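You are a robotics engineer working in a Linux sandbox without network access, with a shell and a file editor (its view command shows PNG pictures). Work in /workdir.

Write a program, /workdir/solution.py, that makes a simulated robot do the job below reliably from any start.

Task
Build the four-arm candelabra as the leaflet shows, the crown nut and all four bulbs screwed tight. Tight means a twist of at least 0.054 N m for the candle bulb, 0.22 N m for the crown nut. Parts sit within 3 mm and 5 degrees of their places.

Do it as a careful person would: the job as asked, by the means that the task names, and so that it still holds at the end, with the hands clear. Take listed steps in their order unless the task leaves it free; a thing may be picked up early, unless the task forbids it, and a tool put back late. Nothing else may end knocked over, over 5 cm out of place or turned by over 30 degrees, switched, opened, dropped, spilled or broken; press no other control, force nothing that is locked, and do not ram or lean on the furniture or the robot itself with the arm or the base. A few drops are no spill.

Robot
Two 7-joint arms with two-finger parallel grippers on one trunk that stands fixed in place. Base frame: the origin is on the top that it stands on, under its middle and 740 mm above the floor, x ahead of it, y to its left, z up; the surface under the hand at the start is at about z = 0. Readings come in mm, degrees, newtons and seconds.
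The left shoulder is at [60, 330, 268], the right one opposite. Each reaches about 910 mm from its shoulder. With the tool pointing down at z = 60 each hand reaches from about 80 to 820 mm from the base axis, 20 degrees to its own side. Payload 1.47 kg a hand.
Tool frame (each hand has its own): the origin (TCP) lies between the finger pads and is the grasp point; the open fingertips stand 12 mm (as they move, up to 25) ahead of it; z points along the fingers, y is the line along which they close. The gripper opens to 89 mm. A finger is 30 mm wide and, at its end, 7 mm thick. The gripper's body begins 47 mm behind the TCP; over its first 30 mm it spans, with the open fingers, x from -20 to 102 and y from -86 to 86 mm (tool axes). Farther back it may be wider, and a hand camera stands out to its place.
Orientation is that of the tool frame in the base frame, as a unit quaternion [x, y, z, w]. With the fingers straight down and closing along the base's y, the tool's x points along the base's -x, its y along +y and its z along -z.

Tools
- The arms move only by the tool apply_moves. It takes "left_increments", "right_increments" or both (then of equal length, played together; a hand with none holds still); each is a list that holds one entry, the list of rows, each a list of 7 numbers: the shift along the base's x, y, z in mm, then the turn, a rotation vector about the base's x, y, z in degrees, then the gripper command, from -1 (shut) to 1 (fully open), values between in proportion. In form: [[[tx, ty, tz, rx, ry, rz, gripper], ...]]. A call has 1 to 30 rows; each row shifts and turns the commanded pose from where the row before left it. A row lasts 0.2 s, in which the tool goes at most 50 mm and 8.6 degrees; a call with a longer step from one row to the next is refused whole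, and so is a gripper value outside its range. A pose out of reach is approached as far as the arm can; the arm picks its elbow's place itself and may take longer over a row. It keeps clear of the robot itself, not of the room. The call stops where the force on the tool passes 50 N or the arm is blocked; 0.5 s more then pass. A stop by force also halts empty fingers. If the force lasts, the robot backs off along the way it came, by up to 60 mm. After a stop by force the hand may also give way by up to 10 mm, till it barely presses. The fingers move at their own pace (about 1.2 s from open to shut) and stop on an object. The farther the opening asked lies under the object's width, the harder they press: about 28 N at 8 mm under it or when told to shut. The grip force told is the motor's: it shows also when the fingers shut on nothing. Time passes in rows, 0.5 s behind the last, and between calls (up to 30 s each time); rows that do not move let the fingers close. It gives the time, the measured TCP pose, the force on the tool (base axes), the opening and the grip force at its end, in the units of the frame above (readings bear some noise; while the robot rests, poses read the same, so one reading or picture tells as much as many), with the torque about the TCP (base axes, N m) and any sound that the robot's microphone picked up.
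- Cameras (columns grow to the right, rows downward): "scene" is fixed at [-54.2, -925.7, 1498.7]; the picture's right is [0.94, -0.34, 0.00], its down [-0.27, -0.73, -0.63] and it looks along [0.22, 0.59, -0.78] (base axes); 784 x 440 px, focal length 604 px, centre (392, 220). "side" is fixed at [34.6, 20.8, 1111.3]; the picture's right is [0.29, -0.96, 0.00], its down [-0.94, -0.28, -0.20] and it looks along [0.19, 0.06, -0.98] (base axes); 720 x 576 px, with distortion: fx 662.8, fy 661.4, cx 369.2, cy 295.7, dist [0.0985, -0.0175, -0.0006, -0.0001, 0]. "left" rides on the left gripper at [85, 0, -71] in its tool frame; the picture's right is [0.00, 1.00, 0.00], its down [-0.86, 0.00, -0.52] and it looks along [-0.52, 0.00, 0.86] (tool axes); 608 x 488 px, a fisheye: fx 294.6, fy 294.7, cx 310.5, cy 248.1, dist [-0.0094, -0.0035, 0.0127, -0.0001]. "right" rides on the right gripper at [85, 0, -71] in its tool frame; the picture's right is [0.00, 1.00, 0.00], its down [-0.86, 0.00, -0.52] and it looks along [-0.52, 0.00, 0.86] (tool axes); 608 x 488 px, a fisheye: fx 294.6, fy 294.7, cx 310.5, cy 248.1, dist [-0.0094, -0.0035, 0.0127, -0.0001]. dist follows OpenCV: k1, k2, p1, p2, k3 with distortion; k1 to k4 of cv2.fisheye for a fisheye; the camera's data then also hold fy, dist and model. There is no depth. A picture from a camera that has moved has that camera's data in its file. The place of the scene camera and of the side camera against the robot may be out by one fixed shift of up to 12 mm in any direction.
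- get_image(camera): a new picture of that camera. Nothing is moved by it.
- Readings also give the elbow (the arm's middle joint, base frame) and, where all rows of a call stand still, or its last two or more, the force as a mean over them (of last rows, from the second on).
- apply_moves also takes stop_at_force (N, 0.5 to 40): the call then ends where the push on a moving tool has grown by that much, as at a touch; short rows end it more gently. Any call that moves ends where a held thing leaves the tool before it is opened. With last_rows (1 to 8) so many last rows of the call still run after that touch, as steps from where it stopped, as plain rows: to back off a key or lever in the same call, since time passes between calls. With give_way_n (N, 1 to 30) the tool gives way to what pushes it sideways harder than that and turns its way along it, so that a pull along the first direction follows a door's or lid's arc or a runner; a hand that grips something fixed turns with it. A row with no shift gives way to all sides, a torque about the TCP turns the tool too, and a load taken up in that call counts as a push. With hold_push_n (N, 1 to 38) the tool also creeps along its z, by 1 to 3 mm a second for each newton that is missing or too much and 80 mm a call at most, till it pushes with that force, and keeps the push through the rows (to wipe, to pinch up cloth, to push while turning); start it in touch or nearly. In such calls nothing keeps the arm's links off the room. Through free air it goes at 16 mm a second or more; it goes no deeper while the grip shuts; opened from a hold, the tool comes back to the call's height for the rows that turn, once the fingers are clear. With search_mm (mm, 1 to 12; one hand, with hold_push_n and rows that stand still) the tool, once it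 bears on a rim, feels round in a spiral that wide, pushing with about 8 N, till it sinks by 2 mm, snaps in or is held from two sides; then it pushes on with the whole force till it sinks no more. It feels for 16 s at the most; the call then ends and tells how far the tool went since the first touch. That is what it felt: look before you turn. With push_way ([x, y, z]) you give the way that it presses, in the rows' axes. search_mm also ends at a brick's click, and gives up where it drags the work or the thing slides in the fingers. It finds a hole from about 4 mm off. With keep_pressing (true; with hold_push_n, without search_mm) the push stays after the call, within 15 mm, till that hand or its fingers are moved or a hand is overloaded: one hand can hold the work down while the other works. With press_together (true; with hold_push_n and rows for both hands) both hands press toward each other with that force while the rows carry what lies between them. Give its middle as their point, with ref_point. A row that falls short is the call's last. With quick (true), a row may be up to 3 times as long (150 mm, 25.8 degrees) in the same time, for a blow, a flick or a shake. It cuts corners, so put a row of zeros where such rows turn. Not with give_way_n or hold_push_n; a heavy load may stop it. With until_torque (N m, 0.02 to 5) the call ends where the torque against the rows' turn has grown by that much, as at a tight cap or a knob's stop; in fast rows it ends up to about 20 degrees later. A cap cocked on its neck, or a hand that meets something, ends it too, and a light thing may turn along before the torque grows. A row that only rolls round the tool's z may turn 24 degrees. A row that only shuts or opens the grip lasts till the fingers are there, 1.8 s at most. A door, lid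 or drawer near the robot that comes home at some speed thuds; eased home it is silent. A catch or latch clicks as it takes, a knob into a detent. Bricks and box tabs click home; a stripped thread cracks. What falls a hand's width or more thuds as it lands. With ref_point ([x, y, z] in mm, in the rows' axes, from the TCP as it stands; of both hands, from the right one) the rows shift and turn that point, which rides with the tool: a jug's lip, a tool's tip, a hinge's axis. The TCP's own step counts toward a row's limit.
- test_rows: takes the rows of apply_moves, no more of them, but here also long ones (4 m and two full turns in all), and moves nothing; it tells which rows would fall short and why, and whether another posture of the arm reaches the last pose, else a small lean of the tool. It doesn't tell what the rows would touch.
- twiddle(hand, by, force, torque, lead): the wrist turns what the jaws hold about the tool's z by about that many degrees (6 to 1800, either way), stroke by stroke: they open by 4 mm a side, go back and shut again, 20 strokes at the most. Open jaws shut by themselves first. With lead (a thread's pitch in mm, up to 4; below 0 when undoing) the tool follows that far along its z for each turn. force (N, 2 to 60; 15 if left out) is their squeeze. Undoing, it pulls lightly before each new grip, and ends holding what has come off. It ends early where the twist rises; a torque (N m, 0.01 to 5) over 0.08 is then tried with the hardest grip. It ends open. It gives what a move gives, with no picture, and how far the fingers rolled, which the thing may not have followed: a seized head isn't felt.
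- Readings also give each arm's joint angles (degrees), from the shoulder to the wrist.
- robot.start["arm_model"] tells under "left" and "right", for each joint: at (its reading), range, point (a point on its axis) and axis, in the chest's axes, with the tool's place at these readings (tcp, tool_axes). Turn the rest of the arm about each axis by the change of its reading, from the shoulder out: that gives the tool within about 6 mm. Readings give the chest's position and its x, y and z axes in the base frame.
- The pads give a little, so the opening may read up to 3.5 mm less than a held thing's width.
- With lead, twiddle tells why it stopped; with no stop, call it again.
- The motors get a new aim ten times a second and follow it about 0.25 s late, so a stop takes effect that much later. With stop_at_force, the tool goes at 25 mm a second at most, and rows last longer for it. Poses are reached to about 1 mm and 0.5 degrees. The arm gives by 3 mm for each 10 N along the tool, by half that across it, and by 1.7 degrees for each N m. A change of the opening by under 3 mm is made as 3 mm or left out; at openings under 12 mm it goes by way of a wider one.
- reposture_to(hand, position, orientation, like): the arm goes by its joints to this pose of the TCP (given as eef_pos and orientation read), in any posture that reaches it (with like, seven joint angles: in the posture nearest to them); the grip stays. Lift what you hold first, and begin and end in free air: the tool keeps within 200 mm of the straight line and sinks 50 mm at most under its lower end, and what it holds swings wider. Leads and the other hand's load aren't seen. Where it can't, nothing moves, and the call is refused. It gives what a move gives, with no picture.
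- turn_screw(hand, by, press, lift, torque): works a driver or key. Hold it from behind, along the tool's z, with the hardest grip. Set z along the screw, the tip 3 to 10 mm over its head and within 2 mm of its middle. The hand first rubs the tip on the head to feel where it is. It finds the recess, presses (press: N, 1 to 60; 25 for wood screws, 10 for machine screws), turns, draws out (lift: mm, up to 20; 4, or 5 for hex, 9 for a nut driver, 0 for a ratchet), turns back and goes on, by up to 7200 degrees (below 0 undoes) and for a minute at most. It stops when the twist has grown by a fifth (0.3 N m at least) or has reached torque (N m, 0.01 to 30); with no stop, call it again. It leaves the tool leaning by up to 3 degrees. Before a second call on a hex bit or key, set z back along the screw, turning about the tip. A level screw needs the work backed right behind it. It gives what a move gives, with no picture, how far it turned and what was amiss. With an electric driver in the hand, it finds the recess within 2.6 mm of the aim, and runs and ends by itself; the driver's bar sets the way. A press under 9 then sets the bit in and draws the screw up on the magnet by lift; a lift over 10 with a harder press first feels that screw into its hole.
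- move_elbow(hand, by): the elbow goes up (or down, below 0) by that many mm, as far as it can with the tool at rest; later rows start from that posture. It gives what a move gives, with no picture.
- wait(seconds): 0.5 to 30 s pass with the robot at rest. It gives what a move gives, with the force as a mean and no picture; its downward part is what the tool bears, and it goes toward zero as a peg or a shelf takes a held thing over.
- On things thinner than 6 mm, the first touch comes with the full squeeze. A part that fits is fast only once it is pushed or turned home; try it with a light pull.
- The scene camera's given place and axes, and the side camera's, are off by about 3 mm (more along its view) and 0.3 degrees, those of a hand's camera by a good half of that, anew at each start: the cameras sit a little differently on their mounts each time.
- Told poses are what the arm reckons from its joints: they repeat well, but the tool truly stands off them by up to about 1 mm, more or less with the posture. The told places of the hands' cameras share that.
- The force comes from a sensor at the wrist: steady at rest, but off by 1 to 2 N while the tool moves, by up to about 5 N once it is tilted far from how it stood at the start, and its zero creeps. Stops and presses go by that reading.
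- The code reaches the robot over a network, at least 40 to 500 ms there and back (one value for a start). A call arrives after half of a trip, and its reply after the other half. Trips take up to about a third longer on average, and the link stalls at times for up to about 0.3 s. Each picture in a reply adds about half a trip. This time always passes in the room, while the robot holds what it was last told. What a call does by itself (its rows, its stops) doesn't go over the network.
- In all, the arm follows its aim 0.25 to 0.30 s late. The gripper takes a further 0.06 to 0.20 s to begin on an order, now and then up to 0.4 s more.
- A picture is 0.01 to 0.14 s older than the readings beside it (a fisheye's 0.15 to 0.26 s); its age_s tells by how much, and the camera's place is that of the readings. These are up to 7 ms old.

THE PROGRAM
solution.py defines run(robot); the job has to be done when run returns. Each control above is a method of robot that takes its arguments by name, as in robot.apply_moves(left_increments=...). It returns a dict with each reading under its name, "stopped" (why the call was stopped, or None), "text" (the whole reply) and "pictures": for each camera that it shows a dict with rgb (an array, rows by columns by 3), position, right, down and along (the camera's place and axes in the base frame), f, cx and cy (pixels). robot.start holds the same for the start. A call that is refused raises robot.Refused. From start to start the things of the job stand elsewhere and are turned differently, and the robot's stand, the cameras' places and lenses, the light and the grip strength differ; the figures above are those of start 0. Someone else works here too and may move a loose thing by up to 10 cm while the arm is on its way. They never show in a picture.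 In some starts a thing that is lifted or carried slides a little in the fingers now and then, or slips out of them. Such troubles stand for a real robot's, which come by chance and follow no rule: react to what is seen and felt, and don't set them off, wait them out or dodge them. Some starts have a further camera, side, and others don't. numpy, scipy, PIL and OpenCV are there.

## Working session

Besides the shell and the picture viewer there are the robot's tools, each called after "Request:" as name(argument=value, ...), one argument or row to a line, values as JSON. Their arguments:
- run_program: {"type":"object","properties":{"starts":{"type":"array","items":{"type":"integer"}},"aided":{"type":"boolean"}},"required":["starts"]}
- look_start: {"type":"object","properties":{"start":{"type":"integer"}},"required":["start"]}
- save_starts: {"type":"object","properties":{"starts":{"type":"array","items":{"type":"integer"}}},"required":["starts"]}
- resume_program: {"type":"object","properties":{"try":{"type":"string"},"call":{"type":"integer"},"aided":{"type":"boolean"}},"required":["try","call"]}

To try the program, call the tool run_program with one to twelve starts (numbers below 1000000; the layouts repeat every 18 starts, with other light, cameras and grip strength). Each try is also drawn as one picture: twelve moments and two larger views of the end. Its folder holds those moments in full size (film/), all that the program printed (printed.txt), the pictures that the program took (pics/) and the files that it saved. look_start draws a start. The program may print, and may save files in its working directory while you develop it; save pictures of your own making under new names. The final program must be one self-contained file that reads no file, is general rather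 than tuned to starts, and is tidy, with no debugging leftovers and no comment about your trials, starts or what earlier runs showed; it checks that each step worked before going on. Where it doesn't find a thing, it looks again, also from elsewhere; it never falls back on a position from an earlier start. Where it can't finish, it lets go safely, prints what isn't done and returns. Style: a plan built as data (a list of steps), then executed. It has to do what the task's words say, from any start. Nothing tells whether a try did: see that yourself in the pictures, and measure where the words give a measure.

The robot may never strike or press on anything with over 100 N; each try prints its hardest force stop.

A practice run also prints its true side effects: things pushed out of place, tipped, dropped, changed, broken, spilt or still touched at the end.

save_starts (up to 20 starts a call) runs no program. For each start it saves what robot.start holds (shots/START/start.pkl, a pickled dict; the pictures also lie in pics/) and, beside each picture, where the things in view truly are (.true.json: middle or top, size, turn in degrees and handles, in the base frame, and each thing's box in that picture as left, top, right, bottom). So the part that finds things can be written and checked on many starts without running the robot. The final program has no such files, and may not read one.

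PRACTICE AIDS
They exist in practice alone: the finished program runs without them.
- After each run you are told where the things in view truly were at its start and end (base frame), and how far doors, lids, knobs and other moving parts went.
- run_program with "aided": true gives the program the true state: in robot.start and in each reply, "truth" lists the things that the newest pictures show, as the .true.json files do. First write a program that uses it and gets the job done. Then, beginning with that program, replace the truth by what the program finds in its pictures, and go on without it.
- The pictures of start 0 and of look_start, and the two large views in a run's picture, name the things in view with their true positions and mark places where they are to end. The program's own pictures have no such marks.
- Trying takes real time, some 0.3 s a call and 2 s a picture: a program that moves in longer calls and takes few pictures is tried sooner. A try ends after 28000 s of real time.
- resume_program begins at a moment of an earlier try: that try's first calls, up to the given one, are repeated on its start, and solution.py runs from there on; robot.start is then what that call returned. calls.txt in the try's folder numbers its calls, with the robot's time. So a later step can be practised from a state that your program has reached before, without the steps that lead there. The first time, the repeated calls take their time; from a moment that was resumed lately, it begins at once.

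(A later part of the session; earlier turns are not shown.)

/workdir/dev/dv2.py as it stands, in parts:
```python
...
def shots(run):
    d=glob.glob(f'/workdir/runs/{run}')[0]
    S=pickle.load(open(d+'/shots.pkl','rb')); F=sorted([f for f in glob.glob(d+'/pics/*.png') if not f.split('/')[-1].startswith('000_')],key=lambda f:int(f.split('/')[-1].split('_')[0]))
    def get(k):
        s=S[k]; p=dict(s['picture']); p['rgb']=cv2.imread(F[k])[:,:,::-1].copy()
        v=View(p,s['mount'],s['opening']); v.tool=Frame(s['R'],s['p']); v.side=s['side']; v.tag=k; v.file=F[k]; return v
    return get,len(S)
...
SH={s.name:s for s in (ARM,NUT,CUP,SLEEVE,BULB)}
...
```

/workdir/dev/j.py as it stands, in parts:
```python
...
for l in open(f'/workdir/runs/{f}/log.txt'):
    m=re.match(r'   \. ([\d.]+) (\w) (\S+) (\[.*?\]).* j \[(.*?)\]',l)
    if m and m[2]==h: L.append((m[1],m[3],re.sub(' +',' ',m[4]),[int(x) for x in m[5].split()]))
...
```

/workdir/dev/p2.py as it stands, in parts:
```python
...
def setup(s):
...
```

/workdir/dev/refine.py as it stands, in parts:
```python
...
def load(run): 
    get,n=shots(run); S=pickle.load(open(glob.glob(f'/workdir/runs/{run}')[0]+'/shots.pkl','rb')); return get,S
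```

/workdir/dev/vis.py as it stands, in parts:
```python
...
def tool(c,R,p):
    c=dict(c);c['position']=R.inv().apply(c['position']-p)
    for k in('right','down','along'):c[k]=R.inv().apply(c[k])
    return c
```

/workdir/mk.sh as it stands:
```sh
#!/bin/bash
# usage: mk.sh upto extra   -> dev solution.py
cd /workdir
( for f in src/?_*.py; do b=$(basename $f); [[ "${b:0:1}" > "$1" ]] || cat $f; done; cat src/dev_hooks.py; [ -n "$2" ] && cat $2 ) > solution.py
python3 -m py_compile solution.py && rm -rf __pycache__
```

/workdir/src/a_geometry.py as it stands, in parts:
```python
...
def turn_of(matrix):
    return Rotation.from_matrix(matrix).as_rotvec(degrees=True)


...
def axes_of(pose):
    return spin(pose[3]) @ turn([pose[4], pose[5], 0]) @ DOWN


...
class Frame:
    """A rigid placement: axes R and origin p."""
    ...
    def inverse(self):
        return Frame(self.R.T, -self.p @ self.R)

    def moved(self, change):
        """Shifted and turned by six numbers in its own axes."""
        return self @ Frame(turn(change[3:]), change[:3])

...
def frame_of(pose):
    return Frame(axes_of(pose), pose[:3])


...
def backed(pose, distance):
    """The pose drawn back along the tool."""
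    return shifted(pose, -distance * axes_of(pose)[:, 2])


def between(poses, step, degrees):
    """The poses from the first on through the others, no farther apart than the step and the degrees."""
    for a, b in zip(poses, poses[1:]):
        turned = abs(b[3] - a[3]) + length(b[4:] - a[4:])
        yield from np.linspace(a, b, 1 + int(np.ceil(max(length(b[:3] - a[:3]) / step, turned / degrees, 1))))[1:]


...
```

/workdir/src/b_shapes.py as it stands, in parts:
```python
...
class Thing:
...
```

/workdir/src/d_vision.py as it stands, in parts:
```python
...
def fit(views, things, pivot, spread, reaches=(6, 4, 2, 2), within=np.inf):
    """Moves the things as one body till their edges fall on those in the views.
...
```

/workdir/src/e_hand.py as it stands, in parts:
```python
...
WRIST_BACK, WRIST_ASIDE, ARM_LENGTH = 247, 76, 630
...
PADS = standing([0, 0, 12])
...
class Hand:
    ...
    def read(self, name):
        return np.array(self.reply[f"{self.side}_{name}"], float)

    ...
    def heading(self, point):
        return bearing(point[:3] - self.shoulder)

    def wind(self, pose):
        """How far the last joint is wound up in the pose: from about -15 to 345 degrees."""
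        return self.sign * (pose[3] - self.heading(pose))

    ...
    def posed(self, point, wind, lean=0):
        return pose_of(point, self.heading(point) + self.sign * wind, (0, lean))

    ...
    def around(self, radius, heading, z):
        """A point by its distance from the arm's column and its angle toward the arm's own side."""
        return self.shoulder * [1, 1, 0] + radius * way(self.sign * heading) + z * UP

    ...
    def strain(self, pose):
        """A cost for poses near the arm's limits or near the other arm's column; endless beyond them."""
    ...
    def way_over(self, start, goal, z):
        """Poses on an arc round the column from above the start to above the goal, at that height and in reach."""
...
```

```bash
cd /workdir; cat > dev/fk.py <<'E'
import pickle,numpy as np,cv2
S=pickle.load(open('/workdir/shots/0/start.pkl','rb'))
def fk(side,q,elbow=False):
    m=S['arm_model'][side]; R=np.eye(3); p=np.zeros(3)
    for k in range(7):
        a=np.array(m['axis'][k]); c=np.array(m['point'][k]); r=cv2.Rodrigues(np.radians(q[k]-m['at'][k])*a)[0]
        p=p+R@(c-r@c); R=R@r
    return R@np.array(m['tool_axes']).T, R@np.array(m['tcp'])+p+S['chest position']
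E
cd dev; python3 - <<'E'
from fk import *
import re
np.set_printoptions(suppress=True,precision=0)
L=[l for l in open('/workdir/runs/026_start0/printed.txt') if l.startswith('REP left')]
P=[[np.array([float(x) for x in g.replace('-',' -').split()]) for g in re.findall(r'\[(.*?)\]',l)[:2]] for l in L]
P+=[[np.array([-41, 5, 93, 128, -8, 51, -175.]),np.array([52,-2,0,128,0,51,-150.])],[np.array([-145, 64, 140, 131, -36, 104, -105.]),np.array([-40,-40,0,134,0,86,-140.])],[np.array([-175, 47, 151, 133, -21, 90, -126.]),np.array([-40,-40,0,134,0,86,-140.])]]
for a,b in P:
    T=np.array([fk('left',a+(b-a)*t)[1] for t in np.linspace(0,1,11)]); d=T-T[0]
    print(a,b,'dev',np.linalg.norm(d,axis=1).max().round(),'z',d[:,2].min().round(),d[:,2].max().round(), d[5])
E
```

```text
[ 91. -11. -38. 121.  -7.  68. -74.] [ 56.  -9.  -6. 121.  -0.  68. -80.] dev 6.0 z 0.0 5.0 [0. 2. 5.]
[  84.  -11.  -32.  121.   -6.   68. -175.] [  84.  -11.  -32.  121.   -6.   68. -175.] dev 0.0 z 0.0 0.0 [0. 0. 0.]
[  84.  -11.  -32.  121.   -6.   68. -175.] [  59.   -9.   -8.  121.   -1.   68. -149.] dev 7.0 z -2.0 1.0 [-3. -2.  1.]
[  28.  -59.  -38.  131.  -32.  100. -110.] [ -25.  -40.  -10.  134.   -6.   86. -142.] dev 23.0 z -2.0 17.0 [-11.  -9.  17.]
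[-45. -53.  69. 117.  48.  89. 116.] [ 54.  -9.  -4. 121.  -1.  68. 156.] dev 123.0 z 0.0 117.0 [-31.  20. 117.]
[ 54.  -9.  -4. 121.  -1.  68. 156.] [ 55.  -9.  -5. 121.  -1.  67. 121.] dev 4.0 z 0.0 1.0 [ 1. -2.  1.]
[ 70. -68.  -8. 167. -29.  58.  46.] [ 67. -68.  -6. 167. -26.  57.  44.] dev 3.0 z 0.0 3.0 [0. 0. 1.]
[ 12. -96. -55. 142. -41.  95. -46.] [ -59.  -36.  -20.  145.   18.   78. -110.] dev 69.0 z -0.0 51.0 [-34. -30.  51.]
[-53. -40.   9. 134.   6.  85. -87.] [-39. -40.  -1. 134.  -0.  85. -80.] dev 4.0 z 0.0 3.0 [-2. -1.  3.]
[ -41.    5.   93.  128.   -8.   51. -175.] [  52.   -2.    0.  128.    0.   51. -150.] dev 18.0 z -11.0 14.0 [ -4.   0. -10.]
[-145.   64.  140.  131.  -36.  104. -105.] [ -40.  -40.    0.  134.    0.   86. -140.] dev 189.0 z -182.0 8.0 [ -24.  -39. -182.]
[-175.   47.  151.  133.  -21.   90. -126.] [ -40.  -40.    0.  134.    0.   86. -140.] dev 188.0 z -185.0 5.0 [ -24.  -19. -185.]
```

```bash
cd /workdir; ./mk.sh z; cat dev/dv2.py; cat dev/ed.py; cat >> dev/fk.py <<'E'
from scipy.spatial.transform import Rotation
def ik(side,R,p,like):
    q=np.array(like,float); rng=np.array(S['arm_model'][side]['range'])
    def err(q):
        r,t=fk(side,q); return np.r_[(t-p)/5,Rotation.from_matrix(r@R.T).as_rotvec(degrees=True)]
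    for it in range(40):
        e=err(q); J=np.stack([(err(q+d)-e)/.01 for d in .01*np.eye(7)],1)
        Ji=J.T@np.linalg.inv(J@J.T+1e-4*np.eye(6)); d=-Ji@e+0.5*(np.eye(7)-Ji@J)@(like-q)
        q=np.clip(q+d*min(1,20/abs(d).max()),rng[:,0],rng[:,1])
        if abs(d).max()<.05: break
    return q,np.linalg.norm(err(q))
E
cd dev; cat > /tmp/k1.py <<'E'
from p2 import *
from fk import fk,ik
c,(L,R)=setup(0); h=L
rg=np.random.default_rng(0)
def like(p): return np.array([-h.sign*h.heading(backed(p,WRIST_BACK)),-15,0,130,0,70,h.wind(p)-170])
def rp(z):
    while 1:
        p=h.posed(h.around(rg.uniform(230,600),rg.uniform(-80,50),z),rg.uniform(15,315),rg.choice([0,0,0,0,15,20,25,35,-15,-25,45]))
        if h.strain(p)<np.inf: return p
res={1:[],2:[],3:[],99:[]}
for n in range(60):
    z=rg.uniform(150,330); a,b=rp(z),rp(z); W=list(h.way_over(a,b,z))
    Q=[ik('left',axes_of(p),p[:3],like(p)) for p in W]
    if max(e for q,e in Q)>1: continue
    dense=np.array([frame_of(p)(np.array([0,0,24.])) for p in [W[0],*between(W,2,1)]]); T=cKDTree(dense)
    for k in res:
        idx=sorted({*range(0,len(W),k),len(W)-1}); dev=0; low=0
        for i,j in zip(idx,idx[1:]):
            for t in np.linspace(0,1,9):
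                r,p=fk('left',Q[i][0]+(Q[j][0]-Q[i][0])*t); p=p+24*r[:,2]; d,m=T.query(p); dev=max(dev,d); low=min(low,p[2]-dense[m,2])
        res[k].append((len(idx)-1,dev,low,max(abs(a[5]),abs(b[5]))))
for k,v in res.items():
    v=np.array(v); z=v[:,3]==0
    print(k,len(v),'calls',v[:,0].mean().round(1),'dev',np.percentile(v[:,1],[50,90,100]),'low',np.percentile(v[:,2],[50,10,0]),'nolean',np.percentile(v[z,1],[50,90,100]),np.percentile(v[z,2],[50,10,0]))
E
PYTHONPATH=. python3 /tmp/k1.py
```

```text
import sys,glob,json,pickle,time
sys.path.insert(0,'/workdir/dev')
def load_src(upto='z'):
    return '\n'.join(open(f).read() for f in sorted(glob.glob('/workdir/src/?_*.py')) if f.split('/')[-1][0]<=upto)
def say(*a): print(*[round(float(x),2) if isinstance(x,float) else x for x in a])
def trace(*a): pass
def keep(*a): pass
import linecache
_s=load_src(); linecache.cache['SRC']=(len(_s),None,_s.splitlines(True),'SRC')
exec(compile(_s,'SRC','exec'))
np.set_printoptions(suppress=True,precision=2,linewidth=170)
from dv import loadpic,tile
MOUNT0={'right':np.array([-2.2,2.3,3.05,.2,-.24,.03]),'left':np.array([.15,.52,1.15,-.13,-.05,0])}
def pic0(run,n,opening=89.):
    f=glob.glob(f'/workdir/runs/{run:03d}_start0/pics/{n:03d}_[lr]*.png')[0]
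    return View(loadpic(f),MOUNT0['left' if 'left' in f else 'right'],opening)
def shots(run):
    d=glob.glob(f'/workdir/runs/{run}')[0]
    S=pickle.load(open(d+'/shots.pkl','rb')); F=sorted([f for f in glob.glob(d+'/pics/*.png') if not f.split('/')[-1].startswith('000_')],key=lambda f:int(f.split('/')[-1].split('_')[0]))
    def get(k):
        s=S[k]; p=dict(s['picture']); p['rgb']=cv2.imread(F[k])[:,:,::-1].copy()
        v=View(p,s['mount'],s['opening']); v.tool=Frame(s['R'],s['p']); v.side=s['side']; v.tag=k; v.file=F[k]; return v
    return get,len(S)
def rect(v,o,ex,ey,xr,yr,s=8,grid=10,gamma=1):
    X,Y=np.meshgrid(np.arange(xr[0],xr[1],1/s),np.arange(yr[1],yr[0],-1/s))
    uv=v.pixels(np.array(o,float)+X[...,None]*np.array(ex)+Y[...,None]*np.array(ey)).astype(np.float32)
    im=cv2.remap((255*(v.rgb[:,:,::-1]/255.)**gamma).astype(np.uint8),uv[...,0],uv[...,1],cv2.INTER_CUBIC)
    if grid:
        o2=im.copy()
        for x in range(int(np.ceil(xr[0]/grid))*grid,int(xr[1]),grid):
            px=int(round((x-xr[0])*s));cv2.line(o2,(px,0),(px,im.shape[0]),(0,255,0),1);cv2.putText(im,str(x),(px+2,12),0,.4,(255,255,255),1)
        for y in range(int(np.ceil(yr[0]/grid))*grid,int(yr[1]),grid):
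            py=int(round((yr[1]-y)*s));cv2.line(o2,(0,py),(im.shape[1],py),(0,255,0),1);cv2.putText(im,str(y),(2,py-2),0,.4,(255,255,255),1)
        im=cv2.addWeighted(im,.75,o2,.25,0)
    return im
def side(v,o,xr,yr,s=8,grid=10,gamma=1):
    d=np.array([o[0],o[1],0.])-v.camera.p;d[2]=0;d/=np.linalg.norm(d)
    return rect(v,[o[0],o[1],0],[d[1],-d[0],0],[0,0,1],xr,yr,s,grid,gamma)
def show(ims,cols): cv2.imwrite('/workdir/v/m.png',tile(ims,cols)); print('written')
PAL=np.array([[60,60,160],[0,200,255],[60,120,170],[200,200,0],[255,255,255],[30,30,30],[150,255,150],[90,90,90]],np.uint8)
def labelled(v):
    o=np.zeros(v.labels.shape+(3,),np.uint8)+np.uint8([200,0,200])
    for k,c in ((0,0),(2,2),(4,6),(6,4),(5,5),(3,3),(1,1),(7,7)): o[v.labels&(1<<k)>0]=PAL[c]
    return o
def bgr(v): return v.rgb[:,:,::-1].copy()

def draw(v,things,size=420,pad=25,gamma=.8,reach=2,full=False):
    E,C,S=outline(v,things); at,n,st,ok=None,None,None,None
    allp=v.pixels(np.vstack([t.skin for t in things])); lo,hi=allp.min(0)-pad,allp.max(0)+pad
    if full: lo,hi=np.array([0,0]),np.array([608,488])
    c=(lo+hi)/2; s=size/max(hi-lo); M=np.array([[s,0,size/2-s*c[0]],[0,s,size/2-s*c[1]]])
    im=cv2.warpAffine((255*(v.rgb[:,:,::-1]/255.)**gamma).astype(np.uint8),M,(size,size),flags=cv2.INTER_CUBIC)
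    if len(E):
        at,n,w=sightings(v,E,C,S,reach); p=v.pixels(E[:,0]); good=(w>0)&(length(at-p)<1.2)
        for q,g,sil in zip(p@M[:,:2].T+M[:,2],good,S): cv2.circle(im,tuple((q*8).round().astype(int).tolist()),10,((0,255,0) if sil else (255,255,0)) if g else (0,0,255) if sil else (255,0,255),-1,cv2.LINE_AA,3)
    return im
SH={s.name:s for s in (ARM,NUT,CUP,SLEEVE,BULB)}
def held_of(run,k):
    s=pickle.load(open(glob.glob(f'/workdir/runs/{run}')[0]+'/shots.pkl','rb'))[k]
    return s['held'] and Thing(SH[s['held'][0]],Frame(s['R'],s['p'])@Frame(*s['held'][1:]))
def sub(f,a,b):
    f='/workdir/src/'+[x for x in __import__('os').listdir('/workdir/src') if x.startswith(f+'_')][0]
    s=open(f).read(); assert s.count(a)==1,(f,a,s.count(a)); open(f,'w').write(s.replace(a,b))
def span(f,a,b,new):
    f='/workdir/src/'+[x for x in __import__('os').listdir('/workdir/src') if x.startswith(f+'_')][0]
    s=open(f).read(); assert s.count(a)==1,(f,a,s.count(a)); i=s.index(a); j=s.index(b,i+1) if b else len(s); open(f,'w').write(s[:i]+new+s[j:])Traceback (most recent call last):
  File "/tmp/k1.py", line 1, in <module>
    from p2 import *
  File "/workdir/dev/p2.py", line 1, in <module>
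    from dv2 import *
  File "/workdir/dev/dv2.py", line 10, in <module>
    exec(compile(_s,'SRC','exec'))
    ~~~~^^^^^^^^^^^^^^^^^^^^^^^^^^
  File "SRC", line 13, in <module>
    import cv2
ModuleNotFoundError: No module named 'cv2'
```

```bash
cd /workdir/dev; cp /tmp/k1.py k1.py; time python3 k1.py
```

```text
1 60 calls 3.8 dev [ 4.44 10.9  60.47] low [ -0.5   -5.33 -46.86] nolean [1.12 2.45 3.07] [-0.   -0.01 -0.01]
2 60 calls 2.2 dev [ 5.46 27.5  66.9 ] low [ -1.07 -14.19 -28.86] nolean [2.47 3.72 4.15] [-0.   -0.01 -0.01]
3 60 calls 1.6 dev [  7.93  29.14 113.41] low [ -0.92 -16.57 -74.98] nolean [3.13 7.42 8.71] [-0.   -0.01 -0.01]
99 60 calls 1.0 dev [10.91 37.03 81.44] low [ -0.12 -14.44 -23.54] nolean [ 4.59 12.69 15.34] [-0.   -0.01 -0.01]
real	0m13.692s
user	0m10.869s
sys	0m0.975s
```

```bash
cd /workdir; grep -h "GAUGE" runs/025_start9/log.txt | grep bulb | tail -24; grep -h "STAYED" runs/025_start*/log.txt | awk '{print $2,$3,$4,$5,$6,$7,$8,$9}' | sort | column -c 200 | head -40
```

```text
   GAUGE 180 bulb 0.82 [-0.8  0.   0. ] 0.84 [-0.7 -0.  -0.2] [-0.   0.8  0. ]
   GAUGE 183 bulb 0.9 [-0.1 -0.   0. ] 0.9 [-0.7  0.   0.5] [-0.   0.6 -0. ]
   GAUGE 184 bulb 0.87 [0. 0. 0.] 0.85 [-0.6  0.1  0.5] [-0.   0.7  0. ]
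   GAUGE 188 bulb 0.82 [-0.6  0.   0. ] 0.83 [-0.7  0.   0. ] [-0.   0.8 -0. ]
   GAUGE 189 bulb 0.89 [-0.2 -0.   0. ] 0.87 [-0.3 -0.   0.1] [ 0.   0.7 -0. ]
   GAUGE 190 bulb 0.81 [ 0.1 -0.   0. ] 0.82 [-0.3  0.   0.3] [0.  1.1 0. ]
   GAUGE 194 bulb 0.82 [-0.9 -0.   0. ] 0.82 [-0.8  0.  -0.2] [-0.   0.6 -0. ]
   GAUGE 195 bulb 0.89 [0. 0. 0.] 0.88 [-0.2  0.  -0. ] [-0.1  0.8  0. ]
   GAUGE 196 bulb 0.84 [-0.  -0.1  0. ] 0.86 [-0.2 -0.   0. ] [-0.1  0.9  0. ]
   GAUGE 200 bulb 0.63 [-0.5  0.4 -0. ] 0.81 [-0.1  0.4 -0.5] [ 0.4  0.2 -0. ]
   GAUGE 203 bulb 0.65 [-0.2 -0.  -0. ] 0.84 [-0.7 -0.1  0.3] [ 0.2 -0.1 -0. ]
   GAUGE 212 bulb 0.65 [-0.1 -0.   0. ] 0.81 [-0.7 -0.2  0.3] [ 0.2 -0.2  0. ]
   GAUGE 221 bulb 0.7 [-0.1 -0.   0. ] 0.86 [-1.  -0.1  0.6] [0.2 0.3 0. ]
   GAUGE 236 bulb 0.76 [-0.3  0.2  0. ] 0.76 [-0.3  0.1 -0.1] [0.2 0.7 0. ]
   GAUGE 237 bulb 0.75 [-0.4  0.1  0. ] 0.84 [-0.2 -0.   0. ] [ 0.1  0.8 -0. ]
   GAUGE 238 bulb 0.79 [ 0.2 -0.   0. ] 0.84 [ 0.1 -0.1  0.1] [0.1 1.  0. ]bash: column: command not found
```

```bash
cd /workdir/dev; cat > g1.py <<'E'
from dv2 import *
import re
rows=[]
for run in ['022_start3','022_start4','022_start5','022_start6','022_start10','025_start7','025_start9']:
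    get,n=shots(run); S=pickle.load(open(f'/workdir/runs/{run}/shots.pkl','rb'))
    tags=[k for k in range(n) if S[k]['held']]
    prev=-9
    for k in tags:
        if k%2 and S[k]['held'][0]!='crown nut': continue
        v=get(k); name,R,p=S[k]['held']; pads=v.tool@PADS
        for lab,ch in [('0',[0]*6),('z2',[0,0,-2,0,0,0]),('z4',[0,0,-4,0,0,0]),('z8',[0,0,-8,0,0,0]),('s4',[0,0,0,0,4,0]),('s-8',[0,0,0,0,-8,0]),('s25',[0,0,0,0,25,0])]:
            th=Thing(SH[name],pads.moved(np.array(ch,float))@PADS.inverse()@Frame(R,p))
            st,kept=fit([v],[th],pads,[1.5,.4,0,0,0,0],(4,3,2)); mo,found=fit([v],[th],pads,[2,.4,3,.6,5,0],(10,6,4,2,2))
            c=pads.inverse()@mo@pads; s=pads.inverse()@st@pads
            rows.append((run,k,name,lab,kept,found,*s.p,*c.p,*turn_of(c.R)))
    pickle.dump(rows,open('/tmp/g1.pkl','wb'))
E
time python3 g1.py; cat > g2.py <<'E'
import pickle,numpy as np
np.set_printoptions(suppress=True,precision=2,linewidth=170)
rows=pickle.load(open('/tmp/g1.pkl','rb'))
for name in ['arm','crown nut','drip cup','sleeve','bulb']:
  for lab in ['0','z2','z4','z8','s4','s-8','s25']:
    v=np.array([r[4:] for r in rows if r[2]==name and r[3]==lab]); kept,found=v[:,0],v[:,1]; st=np.linalg.norm(v[:,2:5],axis=1); d=np.linalg.norm(v[:,5:8],axis=1); a=np.linalg.norm(v[:,8:],axis=1)
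    old=(kept<.35)|(found>kept+.15)|(st>1.6)
    new=(np.maximum(kept,found)<.33)|((found>kept+.05)&((d>3.2)|(a>3)))|(st>1.6)
    P=lambda x:np.percentile(x,[0,50,100])
    print(f'{name:10s}{lab:4s}',len(v),'old %.2f new %.2f'%(old.mean(),new.mean()),'kept',P(kept),'found',P(found),'st',P(st),'d',P(d),'a',P(a))
E
python3 g2.py
```

```text
arm       0    58 old 0.00 new 0.00 kept [0.46 0.61 0.75] found [0.49 0.61 0.73] st [0.01 0.27 0.96] d [0.04 0.62 1.48] a [0.04 0.23 0.69]
arm       z2   58 old 0.36 new 0.29 kept [0.36 0.51 0.7 ] found [0.45 0.6  0.72] st [0.75 1.39 2.51] d [0.64 1.1  1.8 ] a [0.05 0.43 1.01]
arm       z4   58 old 0.93 new 0.07 kept [0.27 0.37 0.44] found [0.36 0.59 0.71] st [0.03 0.24 1.43] d [1.78 2.53 3.42] a [0.11 0.77 1.26]
arm       z8   58 old 0.12 new 0.03 kept [0.28 0.42 0.51] found [0.3  0.38 0.48] st [0.09 0.63 0.99] d [0.13 0.57 1.17] a [0.08 1.51 3.47]
arm       s4   58 old 0.12 new 0.74 kept [0.41 0.51 0.6 ] found [0.46 0.61 0.73] st [0.03 0.27 1.02] d [0.15 0.77 1.86] a [0.71 3.73 4.37]
arm       s-8  58 old 0.02 new 0.00 kept [0.35 0.44 0.58] found [0.38 0.45 0.53] st [0.03 0.55 1.1 ] d [0.07 0.88 1.67] a [2.14 2.61 4.14]
arm       s25  58 old 1.00 new 0.55 kept [0.15 0.24 0.31] found [0.25 0.34 0.41] st [0.05 0.27 0.97] d [0.06 0.39 0.98] a [1.81 2.79 3.49]
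crown nut 0    27 old 0.07 new 0.00 kept [0.29 0.74 0.8 ] found [0.62 0.75 0.8 ] st [0.01 0.05 0.7 ] d [0.05 0.34 1.94] a [0.04 0.6  1.07]
crown nut z2   27 old 1.00 new 0.07 kept [0.21 0.43 0.55] found [0.62 0.74 0.8 ] st [0.59 1.05 1.36] d [0.82 1.58 3.49] a [0.21 0.87 1.37]
crown nut z4   27 old 1.00 new 0.85 kept [0.08 0.26 0.38] found [0.25 0.75 0.8 ] st [0.06 0.63 1.9 ] d [2.59 3.39 4.01] a [0.62 1.24 1.79]
crown nut z8   27 old 1.00 new 1.00 kept [0.02 0.07 0.18] found [0.19 0.31 0.51] st [0.07 0.49 1.04] d [1.53 4.97 5.67] a [0.07 0.84 4.06]
crown nut s4   27 old 0.89 new 1.00 kept [0.22 0.45 0.69] found [0.64 0.74 0.8 ] st [0.04 0.3  1.41] d [0.05 0.24 2.01] a [3.48 4.09 4.78]
crown nut s-8  27 old 0.96 new 0.96 kept [0.3  0.49 0.58] found [0.61 0.75 0.81] st [0.18 0.56 1.08] d [0.42 0.91 1.93] a [2.16 6.54 7.21]
crown nut s25  27 old 1.00 new 0.63 kept [0.06 0.17 0.25] found [0.26 0.46 0.55] st [0.14 0.25 0.66] d [2.46 3.27 6.78] a [0.13 1.15 7.35]
drip cup  0    62 old 0.05 new 0.05 kept [0.38 0.7  0.91] found [0.51 0.71 0.91] st [0.01 0.09 0.59] d [0.08 0.88 1.99] a [0.03 0.19 4.98]
drip cup  z2   62 old 0.48 new 0.23 kept [0.35 0.57 0.81] found [0.51 0.72 0.91] st [0.95 1.42 1.95] d [1.42 2.49 3.88] a [0.02 0.17 4.93]
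drip cup  z4   62 old 1.00 new 0.98 kept [0.02 0.29 0.39] found [0.23 0.7  0.91] st [0.01 0.5  1.75] d [2.56 4.24 5.  ] a [0.02 0.18 4.2 ]
drip cup  z8   62 old 1.00 new 0.97 kept [0.01 0.15 0.31] found [0.01 0.14 0.51] st [0.04 0.87 2.25] d [0.21 1.52 2.68] a [0.04 2.17 5.79]
drip cup  s4   62 old 0.97 new 1.00 kept [0.2 0.4 0.8] found [0.51 0.71 0.92] st [0.04 0.74 1.52] d [0.04 0.82 1.94] a [3.64 4.09 8.94]
drip cup  s-8  62 old 0.95 new 0.97 kept [0.1  0.41 0.54] found [0.49 0.72 0.91] st [0.01 0.6  2.12] d [0.09 1.04 2.06] a [2.95 7.73 8.13]
drip cup  s25  62 old 0.98 new 0.92 kept [0.01 0.13 0.39] found [0.05 0.17 0.51] st [0.01 0.21 1.13] d [0.13 0.84 4.1 ] a [ 0.04  1.32 12.89]
sleeve    0    60 old 0.02 new 0.03 kept [0.36 0.67 0.8 ] found [0.57 0.68 0.77] st [0.01 0.07 0.73] d [0.05 0.31 1.82] a [0.03 0.21 4.87]
sleeve    z2   60 old 0.87 new 0.32 kept [0.13 0.49 0.7 ] found [0.3  0.69 0.77] st [0.   1.29 2.06] d [1.04 1.82 3.02] a [0.04 0.24 4.85]
sleeve    z4   60 old 1.00 new 0.75 kept [0.08 0.18 0.43] found [0.29 0.65 0.77] st [0.03 1.03 1.99] d [0.9  3.6  4.73] a [0.06 0.35 4.81]
sleeve    z8   60 old 1.00 new 0.97 kept [0.02 0.11 0.29] found [0.02 0.22 0.39] st [0.   0.21 0.67] d [0.2  1.76 4.79] a [0.07 1.41 4.81]
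sleeve    s4   60 old 0.95 new 0.95 kept [0.26 0.37 0.72] found [0.57 0.68 0.77] st [0.08 0.63 1.47] d [0.04 0.34 1.89] a [0.95 4.06 4.37]
sleeve    s-8  60 old 1.00 new 1.00 kept [0.19 0.3  0.56] found [0.44 0.68 0.77] st [0.03 0.39 1.26] d [0.04 0.33 1.33] a [5.56 7.62 9.76]
sleeve    s25  60 old 0.98 new 0.77 kept [0.03 0.13 0.4 ] found [0.07 0.2  0.54] st [0.07 0.48 1.17] d [0.49 1.58 3.08] a [0.06 1.05 2.36]
bulb      0    62 old 0.13 new 0.00 kept [0.45 0.83 0.89] found [0.7  0.85 0.9 ] st [0.01 0.12 0.9 ] d [0.07 0.72 1.33] a [0.34 0.92 1.86]
bulb      z2   62 old 0.82 new 0.05 kept [0.42 0.55 0.72] found [0.51 0.83 0.9 ] st [0.41 1.25 1.7 ] d [0.79 2.1  2.94] a [0.19 0.87 1.84]
bulb      z4   62 old 0.98 new 0.69 kept [0.17 0.46 0.66] found [0.42 0.63 0.89] st [0.03 2.13 2.76] d [1.51 2.65 4.65] a [0.34 1.09 3.02]
bulb      z8   62 old 1.00 new 0.90 kept [0.06 0.19 0.34] found [0.14 0.38 0.66] st [0.02 0.38 1.36] d [0.27 2.14 5.83] a [0.2  1.41 6.46]
bulb      s4   62 old 0.89 new 0.42 kept [0.29 0.51 0.67] found [0.51 0.84 0.9 ] st [0.36 0.98 1.93] d [0.06 0.8  1.75] a [1.55 2.96 3.55]
bulb      s-8  62 old 0.95 new 0.97 kept [0.17 0.34 0.62] found [0.5  0.84 0.9 ] st [0.01 0.58 1.6 ] d [0.06 0.54 2.08] a [2.   8.54 9.25]
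bulb      s25  62 old 0.77 new 0.68 kept [0.06 0.28 0.53] found [0.09 0.42 0.58] st [0.01 0.41 1.16] d [0.2  2.97 4.48] a [0.19 1.98 5.49]
real	1m20.640s
user	1m14.882s
sys	0m1.157s
```

```bash
cd /workdir/dev; python3 - <<'E'
s=open('g1.py').read()
s=s.replace("st,kept=fit([v],[th],pads,[1.5,.4,0,0,0,0],(4,3,2)); mo,found=fit([v],[th],pads,[2,.4,3,.6,5,0],(10,6,4,2,2))",
"""st,kept=fit([v],[th],pads,[1.5,.4,0,.6,0,0],(4,3,2)); B=[]
            for an,sl in itertools.product((0,-8,8,-20,20),(0,6)):
                m0=pads.moved([0,0,sl,0,an,0])@pads.inverse(); mo,found=fit([v],[Thing(th.shape,m0@th.frame)],pads,[2,.4,3,.6,5,0],(8,4,2,2)); B.append((found,mo@m0))
            found,mo=max(B,key=lambda b:b[0])""").replace("'025_start7','025_start9'","'022_start9','025_start9'").replace("if k%2 and","if k%3 and")
open('g1.py','w').write(s)
s=open('g2.py').read()
s=s.replace("new=(np.maximum(kept,found)<.33)|((found>kept+.05)&((d>3.2)|(a>3)))|(st>1.6)","new=(kept<.3)|((found>kept+.1)&((d>1.8)|(abs(v[:,9])>2)))|(st>1.6)")
open('g2.py','w').write(s)
E
time python3 g1.py; python3 g2.py
```

```text
arm       0    29 old 0.00 new 0.00 kept [0.48 0.64 0.73] found [0.48 0.63 0.72] st [0.05 0.3  0.98] d [0.09 0.64 3.73] a [0.01 0.26 2.9 ]
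arm       z2   29 old 0.38 new 0.48 kept [0.41 0.54 0.7 ] found [0.49 0.63 0.74] st [1.02 1.34 2.22] d [0.83 2.09 2.9 ] a [0.05 0.43 1.  ]
arm       z4   29 old 1.00 new 1.00 kept [0.32 0.39 0.44] found [0.48 0.63 0.73] st [0.05 0.32 0.62] d [2.79 3.93 4.67] a [0.06 0.32 0.69]
arm       z8   29 old 0.83 new 0.97 kept [0.3  0.42 0.52] found [0.49 0.61 0.71] st [0.1  0.56 0.93] d [6.25 7.03 8.04] a [0.05 0.37 0.94]
arm       s4   29 old 0.10 new 0.41 kept [0.39 0.52 0.61] found [0.52 0.61 0.69] st [0.01 0.39 0.87] d [0.17 3.29 4.57] a [1.39 6.57 7.78]
arm       s-8  29 old 0.62 new 0.90 kept [0.37 0.45 0.57] found [0.48 0.63 0.72] st [0.09 0.52 1.09] d [0.09 0.64 3.73] a [5.1  7.92 8.54]
arm       s25  29 old 1.00 new 1.00 kept [0.15 0.23 0.3 ] found [0.39 0.52 0.63] st [0.05 0.19 0.57] d [0.23 0.61 1.44] a [ 9.41 21.65 23.22]
crown nut 0    25 old 0.08 new 0.08 kept [0.27 0.73 0.81] found [0.67 0.75 0.81] st [0.01 0.07 0.63] d [0.02 0.74 1.94] a [0.04 1.09 3.73]
crown nut z2   25 old 1.00 new 0.48 kept [0.23 0.41 0.52] found [0.66 0.74 0.81] st [0.59 1.05 1.33] d [0.74 1.62 3.25] a [0.16 1.39 4.19]
crown nut z4   25 old 1.00 new 1.00 kept [0.08 0.25 0.37] found [0.67 0.74 0.82] st [0.06 0.5  1.91] d [2.31 3.95 7.47] a [0.15 0.89 9.55]
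crown nut z8   25 old 1.00 new 1.00 kept [0.02 0.07 0.17] found [0.66 0.74 0.81] st [0.04 0.53 1.04] d [6.35 7.31 8.78] a [0.37 1.47 2.59]
crown nut s4   25 old 0.88 new 0.92 kept [0.21 0.45 0.68] found [0.66 0.74 0.8 ] st [0.03 0.31 1.46] d [0.18 0.77 3.44] a [0.18 4.   5.47]
crown nut s-8  25 old 0.96 new 1.00 kept [0.39 0.49 0.62] found [0.67 0.75 0.81] st [0.17 0.55 1.07] d [0.02 0.94 3.44] a [ 6.09  7.9  12.95]
crown nut s25  25 old 1.00 new 1.00 kept [0.06 0.17 0.22] found [0.67 0.74 0.82] st [0.11 0.26 0.65] d [0.08 1.16 3.01] a [19.29 23.14 25.7 ]
drip cup  0    28 old 0.04 new 0.04 kept [0.38 0.69 0.91] found [0.57 0.69 0.9 ] st [0.03 0.18 0.71] d [0.12 1.   2.33] a [0.02 0.15 5.2 ]
drip cup  z2   28 old 0.46 new 0.93 kept [0.35 0.55 0.81] found [0.6  0.7  0.91] st [0.81 1.27 1.94] d [1.42 2.58 3.96] a [0.03 0.2  5.97]
drip cup  z4   28 old 1.00 new 1.00 kept [0.02 0.29 0.41] found [0.59 0.69 0.9 ] st [0.05 0.6  1.75] d [0.81 4.67 7.44] a [0.05 0.23 5.8 ]
drip cup  z8   28 old 1.00 new 1.00 kept [0.01 0.1  0.3 ] found [0.59 0.69 0.9 ] st [0.02 0.76 2.36] d [7.42 8.49 9.89] a [0.01 0.14 4.98]
drip cup  s4   28 old 0.96 new 1.00 kept [0.2  0.39 0.79] found [0.58 0.69 0.91] st [0.26 0.64 1.53] d [0.34 0.98 2.31] a [3.66 4.1  9.17]
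drip cup  s-8  28 old 0.96 new 1.00 kept [0.1  0.38 0.58] found [0.57 0.69 0.91] st [0.01 0.57 1.92] d [0.28 1.04 2.33] a [2.81 7.85 8.34]
drip cup  s25  28 old 0.96 new 0.96 kept [0.03 0.13 0.39] found [0.46 0.68 0.89] st [0.02 0.2  0.69] d [0.09 0.87 7.  ] a [18.99 25.   26.19]
sleeve    0    24 old 0.00 new 0.00 kept [0.61 0.67 0.75] found [0.62 0.69 0.77] st [0.01 0.1  0.73] d [0.06 0.35 0.84] a [0.01 0.28 0.52]
sleeve    z2   24 old 0.75 new 0.67 kept [0.28 0.46 0.68] found [0.63 0.69 0.77] st [0.64 1.23 2.05] d [1.3  1.92 2.48] a [0.06 0.27 0.59]
sleeve    z4   24 old 1.00 new 1.00 kept [0.08 0.2  0.36] found [0.62 0.7  0.76] st [0.05 1.06 2.  ] d [3.21 4.   4.6 ] a [0.04 0.2  0.59]
sleeve    z8   24 old 1.00 new 1.00 kept [0.02 0.1  0.23] found [0.59 0.69 0.77] st [0.   0.15 0.67] d [7.21 7.79 8.39] a [0.04 0.28 0.68]
sleeve    s4   24 old 1.00 new 1.00 kept [0.28 0.36 0.58] found [0.62 0.69 0.76] st [0.09 0.74 1.46] d [0.06 0.35 0.89] a [3.81 4.17 4.41]
sleeve    s-8  24 old 1.00 new 1.00 kept [0.21 0.3  0.52] found [0.62 0.69 0.77] st [0.03 0.41 1.2 ] d [0.09 0.37 0.84] a [7.4  7.59 8.11]
sleeve    s25  24 old 1.00 new 1.00 kept [0.04 0.1  0.4 ] found [0.5  0.67 0.74] st [0.03 0.57 1.81] d [0.03 0.39 1.45] a [ 8.9  25.08 25.35]
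bulb      0    25 old 0.04 new 0.00 kept [0.68 0.86 0.9 ] found [0.67 0.87 0.9 ] st [0.01 0.11 0.89] d [0.18 0.75 1.44] a [0.6  0.87 1.8 ]
bulb      z2   25 old 0.84 new 0.92 kept [0.5  0.58 0.73] found [0.67 0.86 0.91] st [0.42 1.29 1.5 ] d [1.85 2.72 4.78] a [0.18 0.96 1.59]
bulb      z4   25 old 1.00 new 1.00 kept [0.24 0.44 0.6 ] found [0.71 0.87 0.9 ] st [0.27 2.   2.59] d [3.73 4.61 5.91] a [0.57 0.97 1.71]
bulb      z8   25 old 1.00 new 1.00 kept [0.08 0.16 0.3 ] found [0.58 0.86 0.91] st [0.08 0.51 0.95] d [5.55 8.17 8.9 ] a [0.13 0.74 1.51]
bulb      s4   25 old 1.00 new 1.00 kept [0.39 0.47 0.64] found [0.78 0.87 0.91] st [0.25 1.06 1.94] d [0.23 0.76 1.31] a [2.64 3.1  3.86]
bulb      s-8  25 old 1.00 new 1.00 kept [0.16 0.33 0.62] found [0.67 0.87 0.9 ] st [0.04 0.46 1.43] d [0.18 0.7  1.41] a [8.33 8.81 9.8 ]
bulb      s25  25 old 1.00 new 1.00 kept [0.07 0.19 0.34] found [0.61 0.87 0.9 ] st [0.1  0.33 1.32] d [0.26 0.87 1.66] a [22.42 23.89 24.3 ]
real	3m31.254s
user	3m15.641s
sys	0m0.480s
```

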